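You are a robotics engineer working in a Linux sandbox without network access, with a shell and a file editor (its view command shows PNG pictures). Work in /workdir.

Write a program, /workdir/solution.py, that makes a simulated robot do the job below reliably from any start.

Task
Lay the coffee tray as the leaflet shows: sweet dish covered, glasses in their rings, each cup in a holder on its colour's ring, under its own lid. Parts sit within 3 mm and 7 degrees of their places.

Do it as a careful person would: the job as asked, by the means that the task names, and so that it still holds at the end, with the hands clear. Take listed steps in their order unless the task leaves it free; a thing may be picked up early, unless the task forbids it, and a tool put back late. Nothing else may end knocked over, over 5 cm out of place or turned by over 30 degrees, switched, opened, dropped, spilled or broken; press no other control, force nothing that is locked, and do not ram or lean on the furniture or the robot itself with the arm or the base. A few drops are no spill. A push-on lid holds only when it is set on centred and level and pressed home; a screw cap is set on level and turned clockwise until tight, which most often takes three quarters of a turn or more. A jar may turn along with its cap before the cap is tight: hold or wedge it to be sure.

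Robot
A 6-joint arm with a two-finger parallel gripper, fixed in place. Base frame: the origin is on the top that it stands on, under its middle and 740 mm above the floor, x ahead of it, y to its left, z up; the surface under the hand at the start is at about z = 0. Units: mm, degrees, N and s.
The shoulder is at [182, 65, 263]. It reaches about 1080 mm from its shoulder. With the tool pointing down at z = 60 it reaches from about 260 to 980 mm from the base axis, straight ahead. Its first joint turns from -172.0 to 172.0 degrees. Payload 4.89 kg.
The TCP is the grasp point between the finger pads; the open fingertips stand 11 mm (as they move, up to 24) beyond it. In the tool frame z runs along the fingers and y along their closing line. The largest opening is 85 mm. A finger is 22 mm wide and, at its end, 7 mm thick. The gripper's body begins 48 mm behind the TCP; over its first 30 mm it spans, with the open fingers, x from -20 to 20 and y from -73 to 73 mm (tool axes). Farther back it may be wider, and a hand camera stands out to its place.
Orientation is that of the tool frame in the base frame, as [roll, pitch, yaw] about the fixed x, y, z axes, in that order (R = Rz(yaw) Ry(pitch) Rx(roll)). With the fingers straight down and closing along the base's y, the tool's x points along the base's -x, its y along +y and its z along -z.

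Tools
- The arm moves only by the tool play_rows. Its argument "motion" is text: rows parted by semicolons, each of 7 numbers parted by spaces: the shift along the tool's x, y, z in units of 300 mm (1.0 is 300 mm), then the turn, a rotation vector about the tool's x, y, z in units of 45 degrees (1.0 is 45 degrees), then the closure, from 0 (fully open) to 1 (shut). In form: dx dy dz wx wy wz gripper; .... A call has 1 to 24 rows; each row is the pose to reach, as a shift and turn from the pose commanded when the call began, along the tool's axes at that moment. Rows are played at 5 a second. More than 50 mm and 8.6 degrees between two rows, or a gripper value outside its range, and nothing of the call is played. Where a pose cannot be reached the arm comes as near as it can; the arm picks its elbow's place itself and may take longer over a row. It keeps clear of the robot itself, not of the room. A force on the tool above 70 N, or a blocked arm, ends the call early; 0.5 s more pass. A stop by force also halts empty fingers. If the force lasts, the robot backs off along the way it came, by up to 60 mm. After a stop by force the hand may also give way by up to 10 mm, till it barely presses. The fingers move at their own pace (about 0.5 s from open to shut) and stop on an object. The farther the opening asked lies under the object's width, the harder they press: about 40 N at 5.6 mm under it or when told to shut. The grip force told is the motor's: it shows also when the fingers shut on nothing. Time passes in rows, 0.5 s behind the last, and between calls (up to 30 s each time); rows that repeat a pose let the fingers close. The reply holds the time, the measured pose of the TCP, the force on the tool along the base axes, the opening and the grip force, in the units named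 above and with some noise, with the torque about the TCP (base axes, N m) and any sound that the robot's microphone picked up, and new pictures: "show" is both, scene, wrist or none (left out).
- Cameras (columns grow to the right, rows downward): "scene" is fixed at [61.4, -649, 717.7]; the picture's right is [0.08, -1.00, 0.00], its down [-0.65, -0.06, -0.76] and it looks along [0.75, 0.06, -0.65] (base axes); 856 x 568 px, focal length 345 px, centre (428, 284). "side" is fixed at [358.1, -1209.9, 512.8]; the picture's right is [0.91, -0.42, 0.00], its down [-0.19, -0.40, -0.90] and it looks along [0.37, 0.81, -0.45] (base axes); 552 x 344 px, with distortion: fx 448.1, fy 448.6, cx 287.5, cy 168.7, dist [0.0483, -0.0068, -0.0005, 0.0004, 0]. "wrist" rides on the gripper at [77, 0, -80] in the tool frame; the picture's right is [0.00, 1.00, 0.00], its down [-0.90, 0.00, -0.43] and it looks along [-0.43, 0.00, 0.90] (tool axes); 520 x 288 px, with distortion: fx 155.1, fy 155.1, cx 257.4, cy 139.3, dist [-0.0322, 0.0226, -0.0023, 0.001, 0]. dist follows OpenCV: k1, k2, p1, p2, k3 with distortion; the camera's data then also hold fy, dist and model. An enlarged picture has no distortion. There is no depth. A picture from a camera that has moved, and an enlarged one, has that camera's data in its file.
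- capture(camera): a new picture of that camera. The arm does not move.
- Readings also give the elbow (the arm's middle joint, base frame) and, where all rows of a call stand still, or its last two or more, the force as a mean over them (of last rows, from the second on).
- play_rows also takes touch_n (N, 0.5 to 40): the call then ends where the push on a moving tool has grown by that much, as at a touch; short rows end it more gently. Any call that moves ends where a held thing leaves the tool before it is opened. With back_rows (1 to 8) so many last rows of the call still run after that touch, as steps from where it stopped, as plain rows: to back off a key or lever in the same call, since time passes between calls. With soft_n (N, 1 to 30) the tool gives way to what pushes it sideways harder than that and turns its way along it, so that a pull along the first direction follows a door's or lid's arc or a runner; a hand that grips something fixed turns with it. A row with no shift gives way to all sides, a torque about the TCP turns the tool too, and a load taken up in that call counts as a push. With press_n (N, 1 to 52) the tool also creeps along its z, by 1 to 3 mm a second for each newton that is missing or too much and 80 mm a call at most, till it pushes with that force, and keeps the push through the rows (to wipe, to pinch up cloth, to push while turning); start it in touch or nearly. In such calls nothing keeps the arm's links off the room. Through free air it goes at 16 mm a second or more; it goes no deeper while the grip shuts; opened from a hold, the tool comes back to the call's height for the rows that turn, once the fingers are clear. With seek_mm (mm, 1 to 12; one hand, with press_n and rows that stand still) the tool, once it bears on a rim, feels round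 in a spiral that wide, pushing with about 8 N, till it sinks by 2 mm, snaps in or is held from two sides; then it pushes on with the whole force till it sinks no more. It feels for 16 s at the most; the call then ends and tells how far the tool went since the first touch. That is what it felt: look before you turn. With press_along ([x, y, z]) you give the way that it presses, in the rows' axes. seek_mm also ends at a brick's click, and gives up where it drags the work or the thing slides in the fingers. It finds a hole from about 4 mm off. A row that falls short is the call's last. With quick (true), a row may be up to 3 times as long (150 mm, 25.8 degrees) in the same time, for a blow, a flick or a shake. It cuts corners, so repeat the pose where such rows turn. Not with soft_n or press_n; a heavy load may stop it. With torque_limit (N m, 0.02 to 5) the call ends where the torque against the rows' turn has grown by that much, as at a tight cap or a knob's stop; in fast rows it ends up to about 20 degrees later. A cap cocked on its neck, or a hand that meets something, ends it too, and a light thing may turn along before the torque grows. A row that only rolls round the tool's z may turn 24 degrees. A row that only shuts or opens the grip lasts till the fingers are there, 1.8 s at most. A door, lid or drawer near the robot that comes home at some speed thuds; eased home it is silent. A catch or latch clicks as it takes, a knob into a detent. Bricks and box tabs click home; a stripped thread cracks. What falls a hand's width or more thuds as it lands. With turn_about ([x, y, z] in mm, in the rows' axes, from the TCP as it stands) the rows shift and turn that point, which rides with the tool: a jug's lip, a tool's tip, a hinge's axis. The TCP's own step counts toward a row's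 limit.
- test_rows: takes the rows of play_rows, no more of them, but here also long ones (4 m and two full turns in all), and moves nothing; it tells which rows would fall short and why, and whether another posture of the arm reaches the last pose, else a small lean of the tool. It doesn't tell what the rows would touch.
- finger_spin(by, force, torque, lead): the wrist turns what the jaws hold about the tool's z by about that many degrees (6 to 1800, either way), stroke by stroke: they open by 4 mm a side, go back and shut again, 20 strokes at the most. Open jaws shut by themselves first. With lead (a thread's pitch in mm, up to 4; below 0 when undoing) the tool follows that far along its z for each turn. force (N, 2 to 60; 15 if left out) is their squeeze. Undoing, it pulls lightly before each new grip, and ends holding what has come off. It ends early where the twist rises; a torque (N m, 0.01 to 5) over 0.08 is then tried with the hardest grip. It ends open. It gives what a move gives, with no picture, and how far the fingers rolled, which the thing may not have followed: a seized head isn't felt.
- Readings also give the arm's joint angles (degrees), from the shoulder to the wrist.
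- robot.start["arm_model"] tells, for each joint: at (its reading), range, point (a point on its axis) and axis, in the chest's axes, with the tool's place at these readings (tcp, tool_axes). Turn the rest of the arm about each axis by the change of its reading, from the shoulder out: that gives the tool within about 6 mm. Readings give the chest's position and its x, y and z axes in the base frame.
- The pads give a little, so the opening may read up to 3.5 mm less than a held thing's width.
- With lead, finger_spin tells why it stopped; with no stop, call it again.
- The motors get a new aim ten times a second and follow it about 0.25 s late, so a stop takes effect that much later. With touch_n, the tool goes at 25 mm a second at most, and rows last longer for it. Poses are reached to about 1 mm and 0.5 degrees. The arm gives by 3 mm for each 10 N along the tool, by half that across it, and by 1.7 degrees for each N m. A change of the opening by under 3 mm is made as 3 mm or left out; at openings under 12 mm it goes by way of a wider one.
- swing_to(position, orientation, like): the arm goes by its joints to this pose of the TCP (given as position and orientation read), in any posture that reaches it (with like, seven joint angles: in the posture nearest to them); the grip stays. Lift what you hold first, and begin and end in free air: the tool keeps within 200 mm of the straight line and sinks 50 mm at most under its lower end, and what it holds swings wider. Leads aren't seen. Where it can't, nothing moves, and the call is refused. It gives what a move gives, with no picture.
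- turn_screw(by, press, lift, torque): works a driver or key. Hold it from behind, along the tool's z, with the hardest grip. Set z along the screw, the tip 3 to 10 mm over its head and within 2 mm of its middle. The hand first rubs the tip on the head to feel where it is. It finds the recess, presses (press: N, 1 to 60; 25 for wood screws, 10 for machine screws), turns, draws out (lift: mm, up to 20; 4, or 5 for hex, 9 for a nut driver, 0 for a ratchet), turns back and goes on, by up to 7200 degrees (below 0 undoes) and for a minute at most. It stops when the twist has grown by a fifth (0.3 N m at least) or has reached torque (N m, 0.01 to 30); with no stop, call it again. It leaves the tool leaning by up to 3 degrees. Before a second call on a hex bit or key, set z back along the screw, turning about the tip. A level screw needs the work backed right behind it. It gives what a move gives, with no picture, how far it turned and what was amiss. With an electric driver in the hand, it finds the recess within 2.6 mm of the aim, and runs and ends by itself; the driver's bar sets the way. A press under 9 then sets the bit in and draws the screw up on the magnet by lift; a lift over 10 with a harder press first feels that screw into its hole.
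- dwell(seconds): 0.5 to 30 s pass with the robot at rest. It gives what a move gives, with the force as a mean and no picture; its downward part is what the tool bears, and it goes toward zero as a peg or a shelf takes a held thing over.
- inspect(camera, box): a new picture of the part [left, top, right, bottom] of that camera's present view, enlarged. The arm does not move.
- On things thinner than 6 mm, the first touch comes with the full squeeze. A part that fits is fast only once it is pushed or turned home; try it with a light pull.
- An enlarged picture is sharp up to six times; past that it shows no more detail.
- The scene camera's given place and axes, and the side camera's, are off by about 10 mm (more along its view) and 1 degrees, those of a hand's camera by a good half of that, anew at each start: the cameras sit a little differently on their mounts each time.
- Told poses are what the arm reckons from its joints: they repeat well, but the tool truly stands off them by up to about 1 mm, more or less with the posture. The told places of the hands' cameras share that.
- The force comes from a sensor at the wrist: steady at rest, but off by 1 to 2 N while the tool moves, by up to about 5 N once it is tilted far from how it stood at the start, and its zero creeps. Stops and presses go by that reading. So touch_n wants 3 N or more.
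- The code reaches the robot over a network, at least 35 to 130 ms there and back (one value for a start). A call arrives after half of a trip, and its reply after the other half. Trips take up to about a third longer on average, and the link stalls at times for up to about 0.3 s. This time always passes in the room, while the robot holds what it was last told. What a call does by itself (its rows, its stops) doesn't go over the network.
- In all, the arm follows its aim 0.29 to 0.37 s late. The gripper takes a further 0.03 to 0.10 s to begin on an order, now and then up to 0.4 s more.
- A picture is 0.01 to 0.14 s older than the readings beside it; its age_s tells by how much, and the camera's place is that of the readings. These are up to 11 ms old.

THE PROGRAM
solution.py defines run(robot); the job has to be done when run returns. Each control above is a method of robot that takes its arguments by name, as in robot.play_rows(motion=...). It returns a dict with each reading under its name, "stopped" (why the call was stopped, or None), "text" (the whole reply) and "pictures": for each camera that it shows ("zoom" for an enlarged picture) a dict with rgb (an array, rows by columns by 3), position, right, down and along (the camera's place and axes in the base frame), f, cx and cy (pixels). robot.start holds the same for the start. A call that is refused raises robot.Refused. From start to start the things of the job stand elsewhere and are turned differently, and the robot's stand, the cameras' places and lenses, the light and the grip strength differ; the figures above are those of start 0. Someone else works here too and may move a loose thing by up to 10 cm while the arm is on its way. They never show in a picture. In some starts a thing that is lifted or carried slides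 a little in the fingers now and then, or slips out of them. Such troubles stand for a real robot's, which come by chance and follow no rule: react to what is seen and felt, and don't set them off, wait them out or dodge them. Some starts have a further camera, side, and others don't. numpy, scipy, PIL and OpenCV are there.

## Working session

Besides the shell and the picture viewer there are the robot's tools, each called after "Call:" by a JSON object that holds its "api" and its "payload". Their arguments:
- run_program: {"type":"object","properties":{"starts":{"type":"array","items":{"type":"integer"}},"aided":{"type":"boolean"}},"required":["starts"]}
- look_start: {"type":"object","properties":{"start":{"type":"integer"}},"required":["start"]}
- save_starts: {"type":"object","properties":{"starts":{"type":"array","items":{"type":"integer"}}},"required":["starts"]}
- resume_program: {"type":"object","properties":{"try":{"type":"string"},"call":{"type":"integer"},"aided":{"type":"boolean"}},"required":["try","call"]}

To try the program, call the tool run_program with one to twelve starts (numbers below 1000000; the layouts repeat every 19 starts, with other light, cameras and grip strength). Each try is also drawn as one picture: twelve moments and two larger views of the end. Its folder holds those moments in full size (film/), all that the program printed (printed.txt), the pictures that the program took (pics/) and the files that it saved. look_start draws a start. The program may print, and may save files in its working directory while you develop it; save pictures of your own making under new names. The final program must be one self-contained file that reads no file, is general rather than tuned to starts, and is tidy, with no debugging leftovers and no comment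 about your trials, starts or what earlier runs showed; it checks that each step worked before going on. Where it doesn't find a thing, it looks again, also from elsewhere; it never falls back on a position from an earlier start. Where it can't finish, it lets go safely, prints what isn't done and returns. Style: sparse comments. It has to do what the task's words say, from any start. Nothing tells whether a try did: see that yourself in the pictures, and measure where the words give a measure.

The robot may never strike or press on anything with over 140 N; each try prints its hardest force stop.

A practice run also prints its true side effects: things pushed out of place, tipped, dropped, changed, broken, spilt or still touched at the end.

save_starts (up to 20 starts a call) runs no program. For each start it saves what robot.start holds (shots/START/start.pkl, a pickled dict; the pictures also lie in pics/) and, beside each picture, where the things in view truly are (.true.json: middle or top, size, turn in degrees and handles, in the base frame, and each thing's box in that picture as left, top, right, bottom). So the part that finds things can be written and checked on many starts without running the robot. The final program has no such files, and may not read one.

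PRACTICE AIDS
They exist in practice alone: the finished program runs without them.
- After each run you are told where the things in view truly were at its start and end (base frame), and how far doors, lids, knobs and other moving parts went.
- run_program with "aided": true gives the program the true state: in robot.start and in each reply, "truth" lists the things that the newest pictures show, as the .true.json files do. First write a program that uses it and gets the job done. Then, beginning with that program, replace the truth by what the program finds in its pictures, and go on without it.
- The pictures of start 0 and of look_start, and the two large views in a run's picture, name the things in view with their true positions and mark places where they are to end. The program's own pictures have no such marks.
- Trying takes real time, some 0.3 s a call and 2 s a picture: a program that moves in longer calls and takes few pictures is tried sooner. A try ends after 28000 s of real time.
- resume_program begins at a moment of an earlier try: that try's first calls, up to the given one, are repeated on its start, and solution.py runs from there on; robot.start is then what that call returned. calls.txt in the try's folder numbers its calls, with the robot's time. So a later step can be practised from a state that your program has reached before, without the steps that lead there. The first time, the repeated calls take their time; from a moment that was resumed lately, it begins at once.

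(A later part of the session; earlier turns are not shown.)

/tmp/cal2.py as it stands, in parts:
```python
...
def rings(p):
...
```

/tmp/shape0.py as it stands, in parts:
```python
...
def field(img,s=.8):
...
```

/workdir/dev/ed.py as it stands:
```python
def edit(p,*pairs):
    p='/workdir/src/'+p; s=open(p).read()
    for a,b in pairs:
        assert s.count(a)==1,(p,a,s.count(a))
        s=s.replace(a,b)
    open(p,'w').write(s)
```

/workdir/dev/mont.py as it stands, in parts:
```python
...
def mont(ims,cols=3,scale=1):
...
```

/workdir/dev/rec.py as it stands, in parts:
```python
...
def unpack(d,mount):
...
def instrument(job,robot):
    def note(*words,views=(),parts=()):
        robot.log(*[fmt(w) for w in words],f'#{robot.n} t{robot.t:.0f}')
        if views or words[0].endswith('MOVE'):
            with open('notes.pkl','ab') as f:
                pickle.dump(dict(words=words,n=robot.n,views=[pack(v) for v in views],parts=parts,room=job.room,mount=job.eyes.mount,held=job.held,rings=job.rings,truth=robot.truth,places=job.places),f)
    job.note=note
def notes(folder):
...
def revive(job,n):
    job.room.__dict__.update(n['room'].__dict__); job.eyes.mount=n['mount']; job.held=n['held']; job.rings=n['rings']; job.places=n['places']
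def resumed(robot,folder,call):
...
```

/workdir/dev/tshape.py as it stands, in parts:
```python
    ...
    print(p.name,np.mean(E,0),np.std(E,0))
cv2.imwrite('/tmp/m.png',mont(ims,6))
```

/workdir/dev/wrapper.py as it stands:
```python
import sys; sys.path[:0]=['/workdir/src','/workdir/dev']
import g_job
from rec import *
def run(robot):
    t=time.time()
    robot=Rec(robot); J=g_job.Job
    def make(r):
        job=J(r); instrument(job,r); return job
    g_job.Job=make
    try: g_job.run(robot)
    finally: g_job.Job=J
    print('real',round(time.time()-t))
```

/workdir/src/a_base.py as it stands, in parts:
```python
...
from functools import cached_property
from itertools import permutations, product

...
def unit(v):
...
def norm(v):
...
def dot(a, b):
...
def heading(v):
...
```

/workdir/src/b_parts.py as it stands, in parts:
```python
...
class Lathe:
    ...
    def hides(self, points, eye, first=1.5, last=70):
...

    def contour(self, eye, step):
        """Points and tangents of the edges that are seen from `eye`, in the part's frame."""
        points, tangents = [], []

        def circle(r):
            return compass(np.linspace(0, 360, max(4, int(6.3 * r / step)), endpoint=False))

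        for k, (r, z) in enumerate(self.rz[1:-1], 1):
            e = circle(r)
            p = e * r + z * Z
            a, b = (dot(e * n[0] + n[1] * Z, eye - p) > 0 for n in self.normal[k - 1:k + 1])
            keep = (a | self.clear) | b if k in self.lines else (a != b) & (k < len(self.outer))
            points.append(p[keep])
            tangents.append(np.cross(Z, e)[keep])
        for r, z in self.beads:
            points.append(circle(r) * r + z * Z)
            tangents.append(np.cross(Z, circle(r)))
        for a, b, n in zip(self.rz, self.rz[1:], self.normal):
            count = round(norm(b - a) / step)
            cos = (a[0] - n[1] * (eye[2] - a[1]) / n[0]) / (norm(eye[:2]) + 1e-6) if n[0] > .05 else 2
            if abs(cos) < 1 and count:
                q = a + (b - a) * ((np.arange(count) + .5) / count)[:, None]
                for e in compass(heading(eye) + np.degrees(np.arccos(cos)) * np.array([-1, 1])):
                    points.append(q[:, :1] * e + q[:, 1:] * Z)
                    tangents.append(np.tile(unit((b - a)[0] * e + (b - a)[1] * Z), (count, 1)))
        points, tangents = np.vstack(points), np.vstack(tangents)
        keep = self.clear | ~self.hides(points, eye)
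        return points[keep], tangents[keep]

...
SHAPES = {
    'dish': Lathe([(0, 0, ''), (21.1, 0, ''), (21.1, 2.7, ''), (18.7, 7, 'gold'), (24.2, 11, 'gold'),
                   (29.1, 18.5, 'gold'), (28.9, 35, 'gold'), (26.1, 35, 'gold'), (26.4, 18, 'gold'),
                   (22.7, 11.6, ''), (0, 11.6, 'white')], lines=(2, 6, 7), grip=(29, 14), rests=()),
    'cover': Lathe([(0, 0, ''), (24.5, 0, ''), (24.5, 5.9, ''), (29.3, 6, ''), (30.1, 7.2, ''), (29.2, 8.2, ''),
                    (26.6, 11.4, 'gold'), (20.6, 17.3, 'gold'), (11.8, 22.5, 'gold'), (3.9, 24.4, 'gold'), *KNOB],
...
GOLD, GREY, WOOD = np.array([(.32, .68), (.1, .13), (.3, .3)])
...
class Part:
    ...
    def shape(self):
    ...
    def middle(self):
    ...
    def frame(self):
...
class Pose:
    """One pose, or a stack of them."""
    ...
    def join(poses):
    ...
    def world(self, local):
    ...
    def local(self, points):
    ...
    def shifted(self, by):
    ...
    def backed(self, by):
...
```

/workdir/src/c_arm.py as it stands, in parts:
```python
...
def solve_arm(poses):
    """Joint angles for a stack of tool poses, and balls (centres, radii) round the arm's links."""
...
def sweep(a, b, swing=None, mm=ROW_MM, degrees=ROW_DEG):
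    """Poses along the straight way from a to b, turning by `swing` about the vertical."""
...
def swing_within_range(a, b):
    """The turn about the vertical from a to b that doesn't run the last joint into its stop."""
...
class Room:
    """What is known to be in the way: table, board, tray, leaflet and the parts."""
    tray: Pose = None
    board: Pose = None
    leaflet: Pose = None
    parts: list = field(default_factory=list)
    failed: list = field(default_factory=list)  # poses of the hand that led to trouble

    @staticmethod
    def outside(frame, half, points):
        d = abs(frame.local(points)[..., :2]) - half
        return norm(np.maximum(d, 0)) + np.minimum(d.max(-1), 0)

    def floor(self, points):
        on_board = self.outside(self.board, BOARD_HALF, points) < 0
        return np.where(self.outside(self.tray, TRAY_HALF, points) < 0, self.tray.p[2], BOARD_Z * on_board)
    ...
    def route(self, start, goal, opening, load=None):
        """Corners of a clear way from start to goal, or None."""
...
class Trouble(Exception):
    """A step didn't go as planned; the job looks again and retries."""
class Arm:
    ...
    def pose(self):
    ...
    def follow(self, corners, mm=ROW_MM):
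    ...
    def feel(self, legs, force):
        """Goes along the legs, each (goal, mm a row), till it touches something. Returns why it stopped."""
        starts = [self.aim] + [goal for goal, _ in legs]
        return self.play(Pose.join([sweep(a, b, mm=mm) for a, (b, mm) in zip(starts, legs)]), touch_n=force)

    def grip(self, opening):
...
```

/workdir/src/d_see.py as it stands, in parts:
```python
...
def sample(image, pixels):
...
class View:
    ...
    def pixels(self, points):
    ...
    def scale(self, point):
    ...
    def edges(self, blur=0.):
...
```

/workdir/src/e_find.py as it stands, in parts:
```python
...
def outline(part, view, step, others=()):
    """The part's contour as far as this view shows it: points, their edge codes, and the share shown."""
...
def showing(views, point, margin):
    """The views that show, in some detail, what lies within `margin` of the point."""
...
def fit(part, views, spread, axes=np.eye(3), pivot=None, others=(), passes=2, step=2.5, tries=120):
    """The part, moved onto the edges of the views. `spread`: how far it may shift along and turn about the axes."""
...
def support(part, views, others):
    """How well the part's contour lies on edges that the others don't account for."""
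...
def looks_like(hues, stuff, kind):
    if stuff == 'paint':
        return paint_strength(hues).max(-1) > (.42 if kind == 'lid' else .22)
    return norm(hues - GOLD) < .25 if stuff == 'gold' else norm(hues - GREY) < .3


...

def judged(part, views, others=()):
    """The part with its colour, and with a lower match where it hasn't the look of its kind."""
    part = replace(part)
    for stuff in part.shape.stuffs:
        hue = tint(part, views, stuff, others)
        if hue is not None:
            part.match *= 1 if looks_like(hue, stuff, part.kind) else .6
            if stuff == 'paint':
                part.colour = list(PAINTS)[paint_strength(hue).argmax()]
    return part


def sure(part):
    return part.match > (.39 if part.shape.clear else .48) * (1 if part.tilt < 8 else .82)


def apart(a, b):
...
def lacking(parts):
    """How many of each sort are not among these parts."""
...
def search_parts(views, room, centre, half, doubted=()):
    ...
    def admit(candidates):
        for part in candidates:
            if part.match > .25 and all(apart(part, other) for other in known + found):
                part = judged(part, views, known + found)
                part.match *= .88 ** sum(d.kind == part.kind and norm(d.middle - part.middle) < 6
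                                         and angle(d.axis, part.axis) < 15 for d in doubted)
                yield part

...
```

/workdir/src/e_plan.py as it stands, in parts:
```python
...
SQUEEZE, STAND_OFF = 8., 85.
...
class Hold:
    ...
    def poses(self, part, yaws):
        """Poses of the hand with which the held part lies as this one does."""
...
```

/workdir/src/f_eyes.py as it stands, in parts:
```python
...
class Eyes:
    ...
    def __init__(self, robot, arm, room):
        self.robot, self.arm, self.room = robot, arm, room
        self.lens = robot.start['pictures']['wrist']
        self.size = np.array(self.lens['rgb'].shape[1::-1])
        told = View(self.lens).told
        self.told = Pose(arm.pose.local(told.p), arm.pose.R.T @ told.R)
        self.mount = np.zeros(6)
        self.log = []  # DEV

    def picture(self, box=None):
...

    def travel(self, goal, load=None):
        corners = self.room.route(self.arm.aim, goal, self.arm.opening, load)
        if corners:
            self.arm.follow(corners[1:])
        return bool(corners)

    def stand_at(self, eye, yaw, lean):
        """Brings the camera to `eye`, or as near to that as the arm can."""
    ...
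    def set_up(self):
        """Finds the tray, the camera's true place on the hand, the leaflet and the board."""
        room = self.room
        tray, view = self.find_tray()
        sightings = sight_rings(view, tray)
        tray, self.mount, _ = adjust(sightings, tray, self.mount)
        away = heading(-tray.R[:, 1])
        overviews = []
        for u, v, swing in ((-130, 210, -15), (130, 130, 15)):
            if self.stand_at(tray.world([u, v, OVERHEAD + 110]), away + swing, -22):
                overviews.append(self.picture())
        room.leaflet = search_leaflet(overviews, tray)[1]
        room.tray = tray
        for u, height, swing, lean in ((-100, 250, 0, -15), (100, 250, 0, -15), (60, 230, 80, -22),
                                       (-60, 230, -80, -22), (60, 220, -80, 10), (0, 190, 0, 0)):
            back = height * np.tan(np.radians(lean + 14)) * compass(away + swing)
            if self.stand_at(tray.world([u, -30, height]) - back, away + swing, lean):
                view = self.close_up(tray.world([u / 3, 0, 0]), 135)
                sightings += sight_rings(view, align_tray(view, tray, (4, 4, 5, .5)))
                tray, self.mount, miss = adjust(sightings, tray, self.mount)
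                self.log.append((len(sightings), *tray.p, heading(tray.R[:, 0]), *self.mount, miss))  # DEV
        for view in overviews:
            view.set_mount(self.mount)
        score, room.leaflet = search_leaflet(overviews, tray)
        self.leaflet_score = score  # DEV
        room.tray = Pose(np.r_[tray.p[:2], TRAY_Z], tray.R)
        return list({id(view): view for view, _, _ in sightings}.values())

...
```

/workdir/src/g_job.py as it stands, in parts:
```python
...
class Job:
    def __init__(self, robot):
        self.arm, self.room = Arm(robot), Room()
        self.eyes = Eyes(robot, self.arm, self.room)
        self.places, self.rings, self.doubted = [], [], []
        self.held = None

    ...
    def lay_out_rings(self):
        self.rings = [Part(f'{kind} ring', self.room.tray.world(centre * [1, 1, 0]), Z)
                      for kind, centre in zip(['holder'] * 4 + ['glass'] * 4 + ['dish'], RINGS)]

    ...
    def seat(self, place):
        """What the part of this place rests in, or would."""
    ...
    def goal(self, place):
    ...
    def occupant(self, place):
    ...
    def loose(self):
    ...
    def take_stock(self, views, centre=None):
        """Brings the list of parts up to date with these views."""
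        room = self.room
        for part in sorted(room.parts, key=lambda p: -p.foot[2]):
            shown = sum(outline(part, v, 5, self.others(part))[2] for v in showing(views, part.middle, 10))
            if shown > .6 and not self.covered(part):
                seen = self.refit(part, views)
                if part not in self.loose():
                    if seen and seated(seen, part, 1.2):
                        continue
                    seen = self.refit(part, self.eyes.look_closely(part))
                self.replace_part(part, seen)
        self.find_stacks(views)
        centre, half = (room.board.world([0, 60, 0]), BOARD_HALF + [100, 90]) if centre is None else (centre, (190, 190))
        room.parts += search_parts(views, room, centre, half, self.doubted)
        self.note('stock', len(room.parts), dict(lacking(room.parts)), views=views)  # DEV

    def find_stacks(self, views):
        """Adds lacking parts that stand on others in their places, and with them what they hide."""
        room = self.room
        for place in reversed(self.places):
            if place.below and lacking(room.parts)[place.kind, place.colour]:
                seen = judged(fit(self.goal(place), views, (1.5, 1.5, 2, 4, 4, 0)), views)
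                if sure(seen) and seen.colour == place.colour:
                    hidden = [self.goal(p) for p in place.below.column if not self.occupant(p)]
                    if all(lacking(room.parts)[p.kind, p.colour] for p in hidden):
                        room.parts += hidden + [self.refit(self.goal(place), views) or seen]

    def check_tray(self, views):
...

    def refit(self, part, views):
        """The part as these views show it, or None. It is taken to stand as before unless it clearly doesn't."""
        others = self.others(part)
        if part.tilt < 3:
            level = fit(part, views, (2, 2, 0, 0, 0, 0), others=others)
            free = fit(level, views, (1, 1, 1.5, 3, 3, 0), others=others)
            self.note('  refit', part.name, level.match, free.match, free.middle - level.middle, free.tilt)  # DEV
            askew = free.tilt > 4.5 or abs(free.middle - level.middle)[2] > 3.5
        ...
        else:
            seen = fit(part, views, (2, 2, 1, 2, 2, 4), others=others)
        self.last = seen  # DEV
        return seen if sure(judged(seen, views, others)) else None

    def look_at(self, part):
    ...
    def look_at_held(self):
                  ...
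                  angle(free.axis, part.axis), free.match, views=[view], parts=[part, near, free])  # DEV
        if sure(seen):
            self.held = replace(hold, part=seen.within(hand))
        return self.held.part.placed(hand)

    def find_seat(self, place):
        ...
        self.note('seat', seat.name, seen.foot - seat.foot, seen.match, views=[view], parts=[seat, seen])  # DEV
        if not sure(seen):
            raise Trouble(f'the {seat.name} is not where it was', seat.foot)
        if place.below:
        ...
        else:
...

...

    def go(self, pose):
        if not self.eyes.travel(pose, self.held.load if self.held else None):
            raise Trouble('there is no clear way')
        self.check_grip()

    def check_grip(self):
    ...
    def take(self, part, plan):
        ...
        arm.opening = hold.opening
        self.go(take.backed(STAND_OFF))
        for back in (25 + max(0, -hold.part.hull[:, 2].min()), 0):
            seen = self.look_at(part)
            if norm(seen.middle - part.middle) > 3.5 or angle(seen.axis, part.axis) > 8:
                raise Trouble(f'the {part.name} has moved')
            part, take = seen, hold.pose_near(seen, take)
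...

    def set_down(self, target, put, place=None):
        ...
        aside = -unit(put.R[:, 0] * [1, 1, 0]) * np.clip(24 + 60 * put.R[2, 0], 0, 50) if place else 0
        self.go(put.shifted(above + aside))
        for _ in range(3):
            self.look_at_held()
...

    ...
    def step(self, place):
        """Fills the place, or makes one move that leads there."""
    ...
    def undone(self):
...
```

```bash
cd /workdir && cat dev/tfind.py; cat dev/why.py
```

```text
import sys; sys.path[:0]=['/workdir/dev']
from load import *
cv2.setNumThreads(1)
for s in map(int,sys.argv[1:]):
    LOG.clear(); d,room,views=load(s)
    room.board=search_board(views,room.tray)
    t=time.time(); P=search_parts(views,room,room.tray.world([0,35,0]),(530,250),[]); t=time.time()-t
    pickle.dump((P,room),open(f'/tmp/parts{s}.pkl','wb'))
    bad=[]
    for p in P:
        tt,e=truth_at(d,p.middle)
        ok=norm(e)<20
        if p.tilt>3 and p.kind=='glass' or ok and (norm(e)>2.8 or kind_of(tt['name'])!=p.kind or p.colour not in tt['name']):
            bad.append(f"{p.name} m{p.match:.2f} tilt {p.tilt:.0f} "+(f"[{tt['name']} {tt['tilt']} {e.round(1)}]" if ok else ''))
    print(s,len(P),'%.0fs'%t,'lack',dict(lacking(P)),bad,[(k,n,[i for i,g in enumerate(G) if any(norm(g.middle-p.middle)<8 and g.axis@p.axis>.9 for p in P)]) for k,n,G in LOG],'min',{k:round(float(min([p.match for p in P if p.kind==k and p.tilt<3]+[1])),2) for k in SHAPES},flush=True)
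import sys; sys.path[:0]=['/workdir/dev']
from load import *
def why(room,pose,opening):
    poses=Pose.join([pose]); J,links,radii=solve_arm(poses); c,sz=hand_balls(opening); hand=poses.world(c)
    a=(room.gap(links)-radii)[0]; b=(room.gap(hand)-sz)[0]-2; f=room.gap(poses.world(finger_points(opening)))[0]
    return f'link {a.argmin()} {a.min():.0f} at {links[0,a.argmin()].round()} hand {c[b.argmin()].round()} {b.min():.0f} finger {f.min():.0f} J{J[0].round()}'
if __name__=='__main__':
  P,r=pickle.load(open(f'/tmp/parts{sys.argv[1]}.pkl','rb')); room=Room(r.tray,r.board,r.leaflet,P)
  p=[p for p in P if p.name==sys.argv[2]][0]; print(p.foot,room.leaflet.world(LEAFLET).round())
  for h in holds(p):
    if h.opening-h.width<10: continue
    poses=h.poses(p,np.arange(0,360,5.)); c=room.clearance(poses,h.opening)
    if c.max()>-20: print(h.lean,h.cost,round(c.max(),1),why(room,poses[c.argmax()],h.opening))
```

```bash
cd /workdir && python - <<'E'
import sys,re; sys.path[:0]=['dev']
from ed import edit
edit('c_arm.py',("    parts: list = field(default_factory=list)\n","    parts: list = field(default_factory=list)\n    rings: list = field(default_factory=list)\n"))
edit('e_find.py',
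('''    return norm(hues - GOLD) < .25 if stuff == 'gold' else norm(hues - GREY) < .3
''','''    return norm(hues - GOLD) < .25 if stuff == 'gold' else norm(hues - GREY) < (.42 if stuff == 'glass' else .3)
'''),
('''def judged(part, views, others=()):
    """The part with its colour, and with a lower match where it hasn't the look of its kind."""
    part = replace(part)
''','''def judged(part, views, others):
    """The part with its colour and its own support, less of it where it hasn't the look of its kind."""
    part = replace(part, match=support(part, views, others))
'''),
('''def sure(part):
    return part.match > (.39 if part.shape.clear else .48) * (1 if part.tilt < 8 else .82)
''','''def sure(part, expected=False):
    return part.match > (.39 if part.shape.clear else .48) * (1 if part.tilt < 8 else .82) * (.8 if expected else 1)
'''),
("part = judged(part, views, known + found)","part = judged(part, views, known + found + room.rings)"))
s=open('src/g_job.py').read().replace('self.rings','self.room.rings'); open('src/g_job.py','w').write(s)
edit('g_job.py',
("self.places, self.room.rings, self.doubted = [], [], []","self.places, self.doubted = [], []"),
("for ring in self.room.rings[:4]]","for ring in room.rings[:4]]"),
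("empty = [r for r in self.room.rings if","empty = [r for r in room.rings if"),
('''                      for kind, centre in zip(''','''                           for kind, centre in zip('''),
("        self.find_stacks(views)\n","        self.find_laid(views)\n"),
('''    def find_stacks(self, views):
        """Adds lacking parts that stand on others in their places, and with them what they hide."""
        room = self.room
        for place in reversed(self.places):
            if place.below and lacking(room.parts)[place.kind, place.colour]:
                seen = judged(fit(self.goal(place), views, (1.5, 1.5, 2, 4, 4, 0)), views)
                if sure(seen) and seen.colour == place.colour:
                    hidden = [self.goal(p) for p in place.below.column if not self.occupant(p)]
                    if all(lacking(room.parts)[p.kind, p.colour] for p in hidden):
                        room.parts += hidden + [self.refit(self.goal(place), views) or seen]
''','''    def find_laid(self, views):
        """Adds lacking parts that stand in their places, and with them what they hide."""
        room = self.room
        for place in reversed(self.places):
            column = [self.goal(p) for p in place.column if not self.occupant(p)]
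            if column and not self.occupant(place) and all(lacking(room.parts)[p.kind, p.colour] for p in column):
                seen = self.refit(column[-1], views, column[:-1])
                if seen and sure(seen) and all(apart(seen, p) for p in self.loose()):
                    room.parts += column[:-1] + [seen]
'''),
('''    def refit(self, part, views):
        """The part as these views show it, or None. It is taken to stand as before unless it clearly doesn't."""
        others = self.others(part)
''','''    def refit(self, part, views, under=()):
        """The part as these views show it, or None. It is taken to stand as before unless it clearly doesn't."""
        others = self.others(part) + list(under)
'''),
('''        self.last = seen  # DEV
        return seen if sure(judged(seen, views, others)) else None
''','''        seen.match = support(seen, views, others + self.room.rings)
        self.last = seen  # DEV
        return seen if sure(seen, expected=True) else None
'''),
('''        if sure(seen):
            self.held = replace''','''        if sure(seen, expected=True):
            self.held = replace'''),
('''        if not sure(seen):
            raise Trouble(f'the {seat.name}''','''        if not sure(seen, expected=True):
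            raise Trouble(f'the {seat.name}'''),
("raise Trouble(f'the {part.name} has moved')","raise Trouble(f'the {part.name} has moved', seen.middle)"),
)
s=open('dev/rec.py').read().replace("rings=job.rings,","rings=job.room.rings,").replace("job.rings=n['rings']","job.room.rings=n['rings']"); open('dev/rec.py','w').write(s)
E
cat > dev/tstock.py <<'E'
import sys; sys.path[:0]=['/workdir/dev']
from load import *
cv2.setNumThreads(1)
def fake(n,parts):
    job=Job.__new__(Job); job.room=Room(n['room'].tray,n['room'].board,n['room'].leaflet,parts,list(n['rings'])); job.places=n['places']; job.doubted=[]; job.held=None
    class E:
        def look_closely(s,p): print('   closely',p.name); return job.views
    job.eyes=E(); return job
if __name__=='__main__':
  for a in sys.argv[1:]:
    run,_,call=a.partition(':')
    N=notes('runs/'+run); S=[i for i,n in enumerate(N) if n['words'][0]=='stock']
    i=[i for i in S if N[i]['n']==int(call)][0] if call else S[0]
    n=N[i]; before=list(N[i-1]['room'].parts) if i else []
    if i and N[i-1]['words'][0]=='look' and N[i-1]['words'][4]<.48: before=[p for p in before if norm(p.middle-N[i-1]['parts'][0].middle)>1]
    job=fake(n,before); job.views=views=[unpack(v,n['mount']) for v in n['views']]
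    t=time.time(); job.take_stock(views); P=job.room.parts
    diff=[f'{p.name} {p.middle.round()} t{p.tilt:.0f} m{p.match:.2f}' for p in P if not any(q.name==p.name and norm(q.middle-p.middle)<4 for q in n['room'].parts)]
    print(a,len(P),'%.0fs'%(time.time()-t),dict(lacking(P)),'new',diff,'min',{k:round(float(min([p.match for p in P if p.kind==k and p.tilt<3]+[1])),2) for k in SHAPES},'lying',[(p.name,round(p.tilt),round(float(p.match),2)) for p in P if p.tilt>3],flush=True)
E
(python dev/tstock.py 026_start30 026_start30:154 026_start30:411 026_start30:641 026_start30:304 026_start30:375 026_start14 021_start1 021_start8 & python dev/tstock.py 026_start16 026_start16:216 026_start16:276 026_start16:326 026_start16:724 026_start15 021_start9 021_start11; wait)
```

```text
026_start16 18 42s {} new [] min {'dish': 0.72, 'cover': 0.62, 'glass': 0.53, 'holder': 0.67, 'cup': 0.65, 'lid': 0.69} lying [('yellow cup', 85, 0.73), ('glass', 88, 0.47), ('glass', 85, 0.46)]
026_start16:216 18 2s {} new ['glass [ 668. -275.   49.] t0 m0.61'] min {'dish': 0.66, 'cover': 0.59, 'glass': 0.61, 'holder': 0.65, 'cup': 0.63, 'lid': 0.67} lying [('yellow cup', 85, 0.72), ('glass', 88, 0.47)]
026_start30 18 45s {} new ['cover [1063. -160.   35.] t0 m0.53'] min {'dish': 0.66, 'cover': 0.53, 'glass': 0.51, 'holder': 0.61, 'cup': 0.6, 'lid': 0.63} lying [('blue cup', 83, 0.68), ('green lid', 25, 0.63)]
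026_start30:154 18 1s {} new ['cover [1065. -159.   35.] t0 m0.59'] min {'dish': 0.68, 'cover': 0.59, 'glass': 0.51, 'holder': 0.61, 'cup': 0.62, 'lid': 0.62} lying [('green lid', 25, 0.64), ('blue cup', 81, 0.65)]
026_start16:276 18 1s {} new ['glass [ 667. -276.   49.] t0 m0.55'] min {'dish': 0.66, 'cover': 0.59, 'glass': 0.55, 'holder': 0.58, 'cup': 0.59, 'lid': 0.65} lying [('yellow cup', 85, 0.72), ('glass', 84, 0.49)]
   closely glass
026_start30:411 17 5s {('cover', ''): 1} new [] min {'dish': 0.72, 'cover': 1.0, 'glass': 0.51, 'holder': 0.57, 'cup': 0.59, 'lid': 0.53} lying [('blue cup', 81, 0.65), ('green lid', 26, 0.59)]
026_start16:326 18 7s {} new ['glass [ 668. -275.   49.] t0 m0.59'] min {'dish': 0.66, 'cover': 0.59, 'glass': 0.59, 'holder': 0.68, 'cup': 0.65, 'lid': 0.71} lying [('yellow cup', 84, 0.71), ('glass', 88, 0.49)]
026_start16:724 18 3s {} new ['glass [ 668. -274.   49.] t0 m0.60'] min {'dish': 0.66, 'cover': 0.59, 'glass': 0.6, 'holder': 0.68, 'cup': 0.63, 'lid': 0.67} lying [('yellow cup', 84, 0.72)]
026_start30:641 18 9s {} new ['cover [1064. -159.   35.] t0 m0.55'] min {'dish': 0.72, 'cover': 0.55, 'glass': 0.63, 'holder': 0.65, 'cup': 0.62, 'lid': 0.62} lying [('blue cup', 83, 0.69), ('green lid', 25, 0.63)]
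026_start30:304 18 7s {} new ['glass [ 471. -440.   29.] t83 m0.34'] min {'dish': 0.72, 'cover': 1.0, 'glass': 0.44, 'holder': 0.61, 'cup': 0.61, 'lid': 0.54} lying [('cover', 123, 0.54), ('blue cup', 81, 0.65), ('green lid', 25, 0.58), ('glass', 83, 0.34)]
026_start30:375 18 8s {} new [] min {'dish': 0.72, 'cover': 1.0, 'glass': 0.61, 'holder': 0.57, 'cup': 0.64, 'lid': 0.63} lying [('cover', 123, 0.54), ('blue cup', 81, 0.65), ('green lid', 26, 0.59), ('glass', 88, 0.46)]
026_start15 18 43s {} new [] min {'dish': 0.7, 'cover': 0.66, 'glass': 0.56, 'holder': 0.7, 'cup': 0.68, 'lid': 0.65} lying [('red cup', 66, 0.72), ('yellow lid', 25, 0.71)]
026_start14 18 31s {} new [] min {'dish': 0.7, 'cover': 0.55, 'glass': 0.54, 'holder': 0.66, 'cup': 0.65, 'lid': 0.67} lying [('glass', 90, 0.39)]
021_start9 18 22s {} new [] min {'dish': 0.68, 'cover': 0.58, 'glass': 0.55, 'holder': 0.64, 'cup': 0.65, 'lid': 0.61} lying []
021_start1 18 37s {} new [] min {'dish': 0.68, 'cover': 0.61, 'glass': 0.6, 'holder': 0.69, 'cup': 0.72, 'lid': 0.7} lying [('glass', 88, 0.4), ('holder', 78, 0.52)]
021_start11 18 39s {} new [] min {'dish': 0.71, 'cover': 0.58, 'glass': 0.52, 'holder': 0.62, 'cup': 0.64, 'lid': 0.65} lying [('blue cup', 80, 0.7), ('green lid', 25, 0.68)]
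021_start8 18 31s {} new [] min {'dish': 0.69, 'cover': 0.7, 'glass': 0.59, 'holder': 0.68, 'cup': 0.66, 'lid': 0.71} lying [('glass', 88, 0.52)]
```

```bash
cd /workdir && cat > dev/tline.py <<'E'
import sys; sys.path[:0]=['/workdir/dev']
from load import *
import glob,os
ims=[]
for run in sorted(glob.glob('runs/021*')+glob.glob('runs/026*')):
    for n in notes(run):
        if n['words'][0] in('look','stock'):
          P=[n['parts'][1]] if n['words'][0]=='look' else n['room'].parts if n['n']<75 or n['n']==304 else []
          for p in P:
            if p.kind!='glass' or p.tilt<80 or p.match<.3: continue
            V=[unpack(v,n['mount']) for v in n['views']]; V=showing(V,p.middle,20)
            acc={}
            for v in V:
                pts,code,sh=outline(p,v,2.5)
                if sh<.12: continue
                s=dot(sample(v.edges(),v.pixels(pts)),code); w=norm(code); L=p.frame.local(pts); rz=np.c_[norm(L[:,:2]),L[:,2]]
                d=cdist(rz,np.vstack([p.shape.rz,p.shape.beads])); k=np.where(d.min(1)<.05,d.argmin(1),-1)
                front=dot(L*[1,1,0],p.frame.local(v.eye)-L)>0
                for j,f in set(zip(k,front&(k>0))):
                    m=(k==j)&((front&(k>0))==f); acc[j,f]=acc.get((j,f),0)+np.array([s[m].sum(),w[m].sum()])
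                if n['words'][0]=='stock' and sh>.9 and len(ims)<12 and sum(a[0]==(run,n['n']) for a in ims)<2:
                    c=v.pixels(p.middle).astype(int); r=int(55*v.scale(p.middle))
                    im=cv2.getRectSubPix(v.rgb[...,::-1].copy(),(2*r,2*r),tuple(map(float,c))); ims.append(((run,n['n']),cv2.resize(im,(300,300),interpolation=cv2.INTER_CUBIC)))
            print(run[5:],n['words'][0],n['n'],len(V),'%.2f'%p.match,' '.join('%d%s:%.2f/%d'%(j,'f' if f else 'b',s/w,w) for (j,f),(s,w) in sorted(acc.items()) if w>4))
cv2.imwrite('/tmp/m.png',mont([i for _,i in ims],4))
E
python dev/tline.py
```

```text
021_start1 stock 70 6 0.41 -1b:0.49/201 1b:0.55/66 1f:0.42/13 2b:0.14/45 2f:0.40/44 3b:0.02/22 3f:0.53/19 4b:0.11/38 4f:0.62/42 7b:0.15/83 7f:0.61/70
021_start1 look 185 1 0.41 -1b:0.61/38 1b:0.40/16 2b:0.19/11 2f:0.31/11 3b:0.04/4 4b:0.18/9 4f:0.68/11 7b:0.20/17 7f:0.79/16
021_start1 look 188 1 0.49 -1b:0.71/34 1b:0.69/18 2b:0.37/14 2f:0.53/16 4b:0.25/12 4f:0.67/15 7b:0.19/19 7f:0.73/16
021_start1 look 202 1 0.51 -1b:0.57/37 1b:0.60/17 2b:0.37/12 2f:0.59/13 3b:0.35/4 4b:0.37/10 4f:0.80/12 7b:0.41/18 7f:0.81/17
021_start1 look 205 1 0.63 -1b:0.69/26 1f:0.73/14 2b:0.85/12 2f:0.82/14 3b:0.78/4 4b:0.83/11 4f:0.87/12 7b:0.36/19 7f:0.67/16
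021_start1 look 208 1 0.63 -1b:0.70/19 1f:0.50/13 2b:0.85/19 2f:0.79/14 4b:0.81/16 4f:0.83/15 7b:0.49/20 7f:0.64/15
021_start8 stock 72 5 0.52 -1b:0.63/143 1b:0.57/49 1f:0.59/27 2b:0.25/17 2f:0.55/15 3b:0.48/13 3f:0.78/13 4b:0.23/13 4f:0.64/14 7b:0.29/45 7f:0.52/35
021_start8 look 169 1 0.59 -1b:0.38/25 1f:0.50/14 2b:0.87/13 2f:0.84/14 4b:0.80/12 4f:0.91/13 7b:0.45/19 7f:0.74/16
021_start8 look 172 1 0.65 -1b:0.67/19 1f:0.35/13 2b:0.86/19 2f:0.91/14 4b:0.87/16 4f:0.88/15 7b:0.51/20 7f:0.77/15
026_start14 stock 70 4 0.40 -1b:0.53/150 1b:0.39/33 1f:0.34/21 2b:0.21/39 2f:0.63/41 3b:0.13/20 3f:0.64/18 4b:0.14/32 4f:0.53/39 7b:0.08/63 7f:0.51/57
026_start14 look 167 1 0.64 -1b:0.62/29 1f:0.67/14 2b:0.84/10 2f:0.87/12 3b:0.76/5 3f:0.90/4 4b:0.82/10 4f:0.87/10 7b:0.41/18 7f:0.84/16
026_start14 look 170 1 0.64 -1b:0.53/25 1f:0.60/14 2b:0.86/13 2f:0.90/15 3b:0.80/4 4b:0.87/12 4f:0.89/14 7b:0.40/19 7f:0.88/16
026_start16 stock 70 5 0.47 -1b:0.61/192 1b:0.48/58 1f:0.57/13 2b:0.32/42 2f:0.48/39 3b:0.42/20 3f:0.74/17 4b:0.28/31 4f:0.64/37 7b:0.24/79 7f:0.49/65
026_start16 stock 70 5 0.46 -1b:0.62/156 1b:0.47/33 1f:0.44/27 2b:0.33/22 2f:0.61/15 3b:0.34/16 3f:0.85/14 4b:0.49/16 4f:0.55/14 7b:0.16/56 7f:0.38/40
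026_start16 look 148 1 0.52 -1b:0.54/44 1b:0.70/15 2b:0.47/7 2f:0.61/8 3b:0.60/5 3f:0.85/5 4b:0.72/6 4f:0.54/8 7b:0.38/16 7f:0.76/10
026_start16 look 151 1 0.57 -1b:0.69/41 1b:0.72/16 2b:0.40/10 2f:0.78/9 3b:0.39/5 4b:0.41/7 4f:0.72/10 7b:0.42/17 7f:0.79/16
026_start16 look 165 1 0.43 -1b:0.49/44 1b:0.50/16 2b:0.34/8 2f:0.38/8 3b:0.40/5 3f:0.66/5 4b:0.37/6 4f:0.57/8 7b:0.30/16 7f:0.73/10
026_start16 look 168 1 0.59 -1b:0.53/24 1f:0.66/13 2b:0.88/14 2f:0.68/15 4b:0.73/14 4f:0.86/14 7b:0.56/19 7f:0.53/16
026_start16 look 171 1 0.62 -1b:0.58/20 1f:0.54/12 2b:0.81/18 2f:0.82/14 4b:0.84/15 4f:0.88/15 7b:0.48/20 7f:0.66/14
026_start16 look 329 1 0.61 -1b:0.56/21 1f:0.42/14 2b:0.88/18 2f:0.84/15 4b:0.81/15 4f:0.89/15 7b:0.46/19 7f:0.66/16
026_start16 look 332 1 0.65 -1b:0.55/16 1f:0.33/12 2b:0.88/20 2f:0.87/14 4b:0.87/17 4f:0.91/15 7b:0.61/20 7f:0.54/14
026_start30 look 377 1 0.56 -1b:0.58/32 1f:0.82/14 2b:0.71/9 2f:0.75/11 3b:0.56/5 3f:0.82/5 4b:0.69/9 4f:0.78/8 7b:0.16/18 7f:0.70/16
026_start30 look 380 1 0.58 -1b:0.59/33 1f:0.86/14 2b:0.68/8 2f:0.79/10 3b:0.69/6 3f:0.86/6 4b:0.67/8 4f:0.79/7 7b:0.24/17 7f:0.71/15
```

View /tmp/m.png

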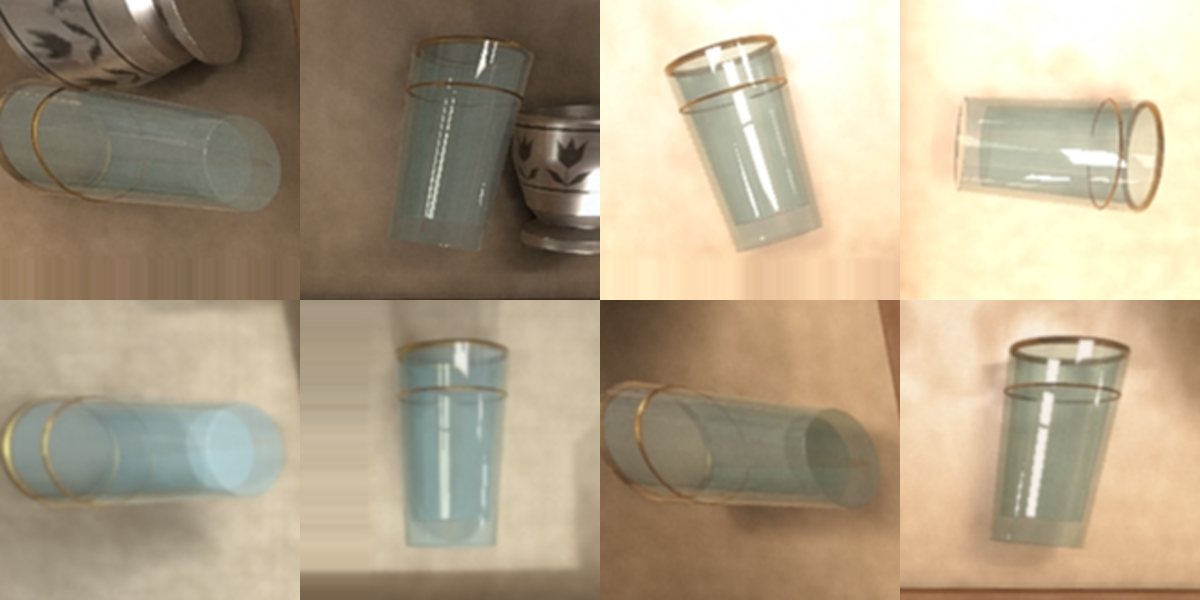

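```bash
cd /workdir && python - <<'E'
import sys,re; sys.path[:0]=['dev']
from ed import edit
edit('b_parts.py',
('''    def contour(self, eye, step):''','''    def veils(self, points, eye):
        """Which points on a clear part's far side show only through its near wall."""
        ray = eye - points
        mouth = points + ray * (self.height + .5 - points[:, 2:]) / np.maximum(ray[:, 2:], 1e-3)
        far = dot(unit(points * [1, 1, 0]), unit(ray)) < -.2
        return far & (points[:, 2] > 1) & (norm(mouth[:, :2]) > self.radius + 1)

    def contour(self, eye, step):'''),
("keep = self.clear | ~self.hides(points, eye)","keep = ~(self.veils if self.clear else self.hides)(points, eye)"))
edit('f_eyes.py',
("        self.mount = np.zeros(6)\n","        self.mount = np.zeros(6)\n        self.turns = cycle((0, 30, -30))  # each new search looks from other sides\n"),
('''        views = []
        for side, (u, v, swing, lean) in product((-1, 1), stations):
            if self.stand_at(tray.world([side * u, v, 290]), away + side * swing, lean):
''','''        views, extra = [], next(self.turns)
        for side, (u, v, swing, lean) in product((-1, 1), stations):
            if self.stand_at(tray.world([side * (u + extra), v - extra, 290]), away + side * (swing + extra), lean):
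'''),
('''        views = []
        for swing in (-45, 45):
            yaw = heading(point) + swing
''','''        views, extra = [], next(self.turns)
        for swing in (-45, 45):
            yaw = heading(point) + swing + extra
'''))
edit('a_base.py',("from itertools import permutations, product","from itertools import cycle, permutations, product"))
edit('f_eyes.py',("cycle((0, 30, -30))","cycle((0, 30, -30, 15, -15))"))
E
(python dev/tstock.py 026_start30 026_start30:304 026_start14 021_start1  & python dev/tstock.py 026_start16 026_start16:216 021_start8 026_start15; wait);  (python dev/tfind.py 0 1 4 7 8 & python dev/tfind.py 9 11 14 15 16; wait)
```

```text
026_start16 18 39s {} new [] min {'dish': 0.72, 'cover': 0.62, 'glass': 0.53, 'holder': 0.67, 'cup': 0.65, 'lid': 0.69} lying [('yellow cup', 85, 0.73), ('glass', 89, 0.55), ('glass', 89, 0.54)]
026_start16:216 18 2s {} new ['glass [ 668. -275.   49.] t0 m0.61'] min {'dish': 0.66, 'cover': 0.59, 'glass': 0.61, 'holder': 0.65, 'cup': 0.63, 'lid': 0.67} lying [('yellow cup', 85, 0.72), ('glass', 88, 0.47)]
026_start30 18 45s {} new ['cover [1063. -160.   35.] t0 m0.53'] min {'dish': 0.66, 'cover': 0.53, 'glass': 0.51, 'holder': 0.61, 'cup': 0.6, 'lid': 0.63} lying [('blue cup', 83, 0.68), ('green lid', 25, 0.63)]
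026_start30:304 18 7s {} new ['glass [ 471. -439.   28.] t86 m0.44'] min {'dish': 0.72, 'cover': 1.0, 'glass': 0.44, 'holder': 0.61, 'cup': 0.61, 'lid': 0.54} lying [('cover', 123, 0.54), ('blue cup', 81, 0.65), ('green lid', 25, 0.58), ('glass', 86, 0.44)]
021_start8 18 31s {} new [] min {'dish': 0.69, 'cover': 0.7, 'glass': 0.59, 'holder': 0.68, 'cup': 0.66, 'lid': 0.71} lying [('glass', 88, 0.57)]
026_start14 18 30s {} new [] min {'dish': 0.7, 'cover': 0.55, 'glass': 0.54, 'holder': 0.66, 'cup': 0.65, 'lid': 0.67} lying [('glass', 88, 0.5)]
026_start15 18 43s {} new [] min {'dish': 0.7, 'cover': 0.66, 'glass': 0.56, 'holder': 0.7, 'cup': 0.68, 'lid': 0.65} lying [('red cup', 66, 0.72), ('yellow lid', 25, 0.71)]
021_start1 18 37s {} new [] min {'dish': 0.68, 'cover': 0.61, 'glass': 0.6, 'holder': 0.69, 'cup': 0.72, 'lid': 0.7} lying [('glass', 88, 0.5), ('holder', 78, 0.52)]
9 18 14s lack {} [] [] min {'dish': 0.69, 'cover': 0.59, 'glass': 0.56, 'holder': 0.65, 'cup': 0.66, 'lid': 0.65}
0 18 14s lack {} [] [] min {'dish': 0.76, 'cover': 0.64, 'glass': 0.57, 'holder': 0.62, 'cup': 0.62, 'lid': 0.71}
1 18 28s lack {} ['glass m0.50 tilt 88 [small water glass 88 [-0.8 -1.1  1. ]]'] [('glass', 3709, [0, 1, 22]), ('holder', 3094, [3, 5, 6])] min {'dish': 0.69, 'cover': 0.6, 'glass': 0.62, 'holder': 0.67, 'cup': 0.71, 'lid': 0.71}
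11 18 30s lack {} [] [('cup', 1959, [0, 1, 3, 15]), ('lid', 752, [0, 1, 2, 3])] min {'dish': 0.71, 'cover': 0.6, 'glass': 0.52, 'holder': 0.62, 'cup': 0.65, 'lid': 0.65}
14 18 22s lack {} ['glass m0.50 tilt 88 [small water glass 88 [ 1.6 -2.  -0.2]]'] [('glass', 2927, [0, 17, 21])] min {'dish': 0.71, 'cover': 0.53, 'glass': 0.55, 'holder': 0.66, 'cup': 0.66, 'lid': 0.66}
4 18 34s lack {} ['glass m0.47 tilt 87 [small water glass 88 [ 0.7 -0.6 -0.8]]'] [('cup', 4117, [0, 4, 6, 10]), ('glass', 4357, [0, 4])] min {'dish': 0.71, 'cover': 0.64, 'glass': 0.53, 'holder': 0.65, 'cup': 0.67, 'lid': 0.65}
15 18 32s lack {} [] [('cup', 2464, [0, 1, 2, 3, 4, 7, 9, 11]), ('lid', 1019, [0, 1, 2, 3, 4, 5, 6, 7])] min {'dish': 0.67, 'cover': 0.67, 'glass': 0.55, 'holder': 0.69, 'cup': 0.69, 'lid': 0.64}
7 18 22s lack {} [] [('lid', 1530, [0, 1, 2, 3])] min {'dish': 0.71, 'cover': 0.58, 'glass': 0.52, 'holder': 0.64, 'cup': 0.65, 'lid': 0.68}
8 18 21s lack {} ['glass m0.58 tilt 88 '] [('glass', 4472, [0, 2, 16, 22])] min {'dish': 0.69, 'cover': 0.69, 'glass': 0.59, 'holder': 0.67, 'cup': 0.64, 'lid': 0.68}
16 18 29s lack {} ['glass m0.56 tilt 89 [small water glass 88 [-1.   0.6  1.5]]', 'glass m0.55 tilt 89 '] [('cup', 2889, [0, 1, 2, 3]), ('glass', 2802, [0, 1, 2, 16])] min {'dish': 0.72, 'cover': 0.63, 'glass': 0.54, 'holder': 0.67, 'cup': 0.66, 'lid': 0.7}
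```

```bash
cd /workdir && ls runs/026_start16/pics | wc -l; head -3 runs/026_start16/calls.txt; cat > solution.py <<'E'
import sys; sys.path[:0]=['/workdir/src','/workdir/dev']
from g_job import *
from rec import *
np.set_printoptions(suppress=True,precision=1,linewidth=200)
def run(robot):
    robot,job=resumed(robot,'026_start16',345)
    play=job.arm.play
    def traced(poses,**o):
        J=solve_arm(poses)[0]
        r=play(poses,**o)
        print(len(poses),r,'aim',poses.p[-1],'J',J[-1],'->',robot.last['position'],robot.last['joint_angles'] if 'joint_angles' in robot.last else robot.last.get('joint angles'))
        if r:
            print(robot.last['text']); print(np.c_[poses.p,J])
        return r
    job.arm.play=traced
    place=[p for p in job.undone() if p.kind=='glass'][0]
    try: job.step(place)
    except Trouble as t: print(t)
E
```

```text
858
1 1.3 s play_rows
2 1.4 s capture
3 6.4 s play_rows
```

Call:
{"api": "resume_program", "payload": {"try": "026_start16", "call": 345}}

```text
start 16: the program ran to its end; ended at 506 s after 11 calls; force stops 0; side effects: cs glass is still touched; picture: runs/027_start16/film.png
truly, at the start (base frame, mm): coffee tray middle [689.0, -350.0, 19.0], turned 45.0 degrees; cup holder middle [467.0, -436.0, 35.0], turned 45.0 degrees; blue porcelain cup middle [964.0, -311.0, 36.0], turned 120.0 degrees; blue cup lid middle [571.0, -665.0, 34.0], turned 167.0 degrees; small water glass middle [341.0, -429.0, 18.0], turned 42.0 degrees; cup holder middle [998.0, -225.0, 35.0], turned 134.0 degrees; red porcelain cup middle [759.0, -520.0, 36.0], turned 2.0 degrees; red cup lid middle [903.0, -370.0, 34.0], turned 3.0 degrees; small water glass middle [346.0, -581.0, 45.0], turned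 -53.0 degrees; cup holder middle [429.0, -642.0, 35.0], turned 56.0 degrees; green porcelain cup middle [960.0, -69.0, 36.0], turned 45.0 degrees; green cup lid middle [475.0, -721.0, 34.0], turned -74.0 degrees; small water glass middle [792.0, -144.0, 45.0], turned 114.0 degrees; cup holder middle [839.0, -191.0, 35.0], turned 45.0 degrees; yellow porcelain cup middle [268.0, -510.0, 23.0], turned -156.0 degrees; yellow cup lid middle [899.0, -130.0, 34.0], turned 45.0 degrees
truly, at the end (base frame, mm): coffee tray middle [689.0, -350.0, 19.0], turned 45.0 degrees; cup holder middle [467.0, -436.0, 35.0], turned 45.0 degrees; blue porcelain cup middle [964.0, -311.0, 36.0], turned 120.0 degrees; blue cup lid middle [571.0, -665.0, 34.0], turned 167.0 degrees; small water glass middle [671.0, -299.0, 114.0], turned 98.0 degrees; cup holder middle [998.0, -225.0, 35.0], turned 134.0 degrees; red porcelain cup middle [759.0, -520.0, 36.0], turned 2.0 degrees; red cup lid middle [903.0, -370.0, 34.0], turned 3.0 degrees; small water glass middle [561.0, -381.0, 49.0], turned -31.0 degrees; cup holder middle [429.0, -642.0, 35.0], turned 56.0 degrees; green porcelain cup middle [960.0, -69.0, 36.0], turned 45.0 degrees; green cup lid middle [475.0, -721.0, 34.0], turned -74.0 degrees; small water glass middle [613.0, -327.0, 49.0], turned 121.0 degrees; cup holder middle [839.0, -191.0, 35.0], turned 45.0 degrees; yellow porcelain cup middle [268.0, -510.0, 23.0], turned -156.0 degrees; yellow cup lid middle [899.0, -130.0, 34.0], turned 45.0 degrees
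 26.5 101.3 127.9  90.  -25.5] -> [386.7, -520.7, 160.3] [-70.4, 26.6, 0.0, 101.3, 128.1, 90.1, -25.5]
3 None aim [ 386.5 -520.2  103.4] J [-70.5  31.8 103.6 135.4  90.  -25.5] -> [386.9, -521.1, 103.0] [-70.4, 31.9, 0.0, 103.5, 135.5, 90.1, -25.5]
2 None aim [ 386.8 -520.1  103.4] J [-70.5  31.8 103.6 135.3  90.  -25.5] -> [386.9, -521.1, 103.2] [-70.4, 31.8, 0.0, 103.5, 135.5, 90.1, -25.5]
6 None aim [ 386.8 -520.1   75.6] J [-70.5  34.6 104.2 138.8  90.  -25.5] -> [387.0, -520.8, 75.4] [-70.4, 34.7, 0.0, 104.2, 139.1, 90.1, -25.5]
3 None aim [ 386.8 -520.1   75.6] J [-70.5  34.6 104.2 138.8  90.  -25.5] -> [387.1, -520.8, 75.4] [-70.4, 34.7, 0.0, 104.2, 139.1, 90.1, -25.5]
3 None aim [ 386.8 -520.1   95.6] J [-70.5  32.6 103.8 136.3  90.  -25.5] -> [386.7, -520.5, 95.7] [-70.4, 32.6, 0.0, 103.8, 136.5, 90.1, -25.5]
16 the arm fell short aim [ 670.1 -298.4  124.6] J [-37.4  36.7  90.6 127.3  90.   45.1] -> [672.0, -301.8, 138.2] [-37.4, 35.8, 0.0, 89.9, 126.4, 90.5, 45.0]
time: 506.2
position: [672.0, -301.8, 138.2]
orientation: [179.9, 0.8, 97.6]
wrist_force: [-0.5, -3.4, 31.1]
ft_torque: [-0.09, 0.32, 0.03]
grip_width: 38.9
grip_force: 31.4
joint angles: [-37.4, 35.8, 0.0, 89.9, 126.4, 90.5, 45.0]
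elbow: [261.8, -145.0, 608.0]
joints allow a turn about the tool's z of: [130.0, -220.0]
chest position: [-0.2, -0.0, 263.1]
chest axes: [[1.0, 0.0, 0.0007], [0.0, 1.0, -0.0003], [-0.0007, 0.0003, 1.0]]
[[ 386.8 -520.1  130.4  -70.5   29.2  102.6  131.9   90.   -25.5]
 [ 386.8 -520.1  165.2  -70.5   26.2  101.1  127.2   90.   -25.5]
 [ 386.8 -520.1  200.   -70.5   23.4   99.1  122.6   90.   -25.5]
 [ 386.8 -520.1  200.   -70.5   23.4   99.1  122.6   90.   -25.5]
 [ 422.2 -492.4  200.   -66.3   23.1   99.7  122.7   90.   -16.6]
 [ 457.6 -464.7  200.   -62.1   23.1   99.6  122.7   90.    -7.7]
 [ 493.  -437.   200.   -57.8   23.5   99.   122.5   90.     1.2]
 [ 528.4 -409.3  200.   -53.6   24.4   97.7  122.1   90.    10.2]
 [ 563.8 -381.5  200.   -49.4   25.5   95.9  121.4   90.    19.1]
 [ 599.3 -353.8  200.   -45.3   27.1   93.5  120.6   90.    27.9]
 [ 634.7 -326.1  200.   -41.3   29.    90.5  119.5   90.    36.5]
 [ 670.1 -298.4  200.   -37.4   31.2   86.9  118.1   90.    45.1]
 [ 670.1 -298.4  200.   -37.4   31.2   86.9  118.1   90.    45.1]
 [ 670.1 -298.4  162.3  -37.4   33.8   89.   122.8   90.    45.1]
 [ 670.1 -298.4  124.6  -37.4   36.7   90.6  127.3   90.    45.1]
 [ 670.1 -298.4  124.6  -37.4   36.7   90.6  127.3   90.    45.1]]
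the arm fell short
```

```bash
cd /workdir && grep -n "def veils\|def support\|def find_laid\|self.turns" src/*.py | cut -c1-100 && python - <<'E'
import sys,re; sys.path[:0]=['dev']
from ed import edit
edit('c_arm.py',
('''        return self.play(Pose.join([sweep(a, b, mm=mm) for a, (b, mm) in zip(starts, legs)]), touch_n=force)
''','''        rows = [sweep(a, b, swing_within_range(a, b), mm) for a, (b, mm) in zip(starts, legs)]
        return self.play(Pose.join(rows), touch_n=force)
'''))
edit('f_eyes.py',
('''    def travel(self, goal, load=None):
        corners = self.room.route(self.arm.aim, goal, self.arm.opening, load)
''','''    def travel(self, goal):
        corners = self.room.route(self.arm.aim, goal, self.arm.opening)
'''))
edit('g_job.py',
('''    def go(self, pose):
        if not self.eyes.travel(pose, self.held.load if self.held else None):
            raise Trouble('there is no clear way')
        self.check_grip()
''','''    def carry(self, pose):
        """Takes the held part to where it isn't yet seen, so the last leg ends at a touch."""
        arm = self.arm
        corners = self.room.route(arm.aim, pose, arm.opening, self.held.load)
        if not corners:
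            raise Trouble('there is no clear way')
        if len(corners) > 2:
            arm.follow(corners[1:-1])
        stopped = arm.feel([(pose, 10.)], 8)
        self.check_grip()
        if stopped:
            arm.follow([arm.aim.shifted(30 * Z)], 15)
            raise Trouble(f'the {self.held.part.name} has met something', pose.p)
        arm.follow([pose])
'''),
('''        self.go(take.backed(STAND_OFF))
''','''        if not self.eyes.travel(take.backed(STAND_OFF)):
            raise Trouble('there is no clear way')
'''),
("        self.go(put.shifted(above + aside))\n","        self.carry(put.shifted(above + aside))\n"))
E
cp dev/wrapper.py solution.py; df -h /workdir | tail -1; rm -rf runs/00[2-5]* runs/00[7-9]* runs/01[0-7]* ; du -sh runs
```

```text
src/b_parts.py:49:    def veils(self, points, eye):
src/e_find.py:68:def support(part, views, others):
src/f_eyes.py:19:        self.turns = cycle((0, 30, -30, 15, -15))  # each new search looks from oth
src/f_eyes.py:126:        views, extra = [], next(self.turns)
src/f_eyes.py:140:        views, extra = [], next(self.turns)
src/g_job.py:110:    def find_laid(self, views):
/dev/vda        252G  3.8G   78G   5% /
1.3G	runs
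```

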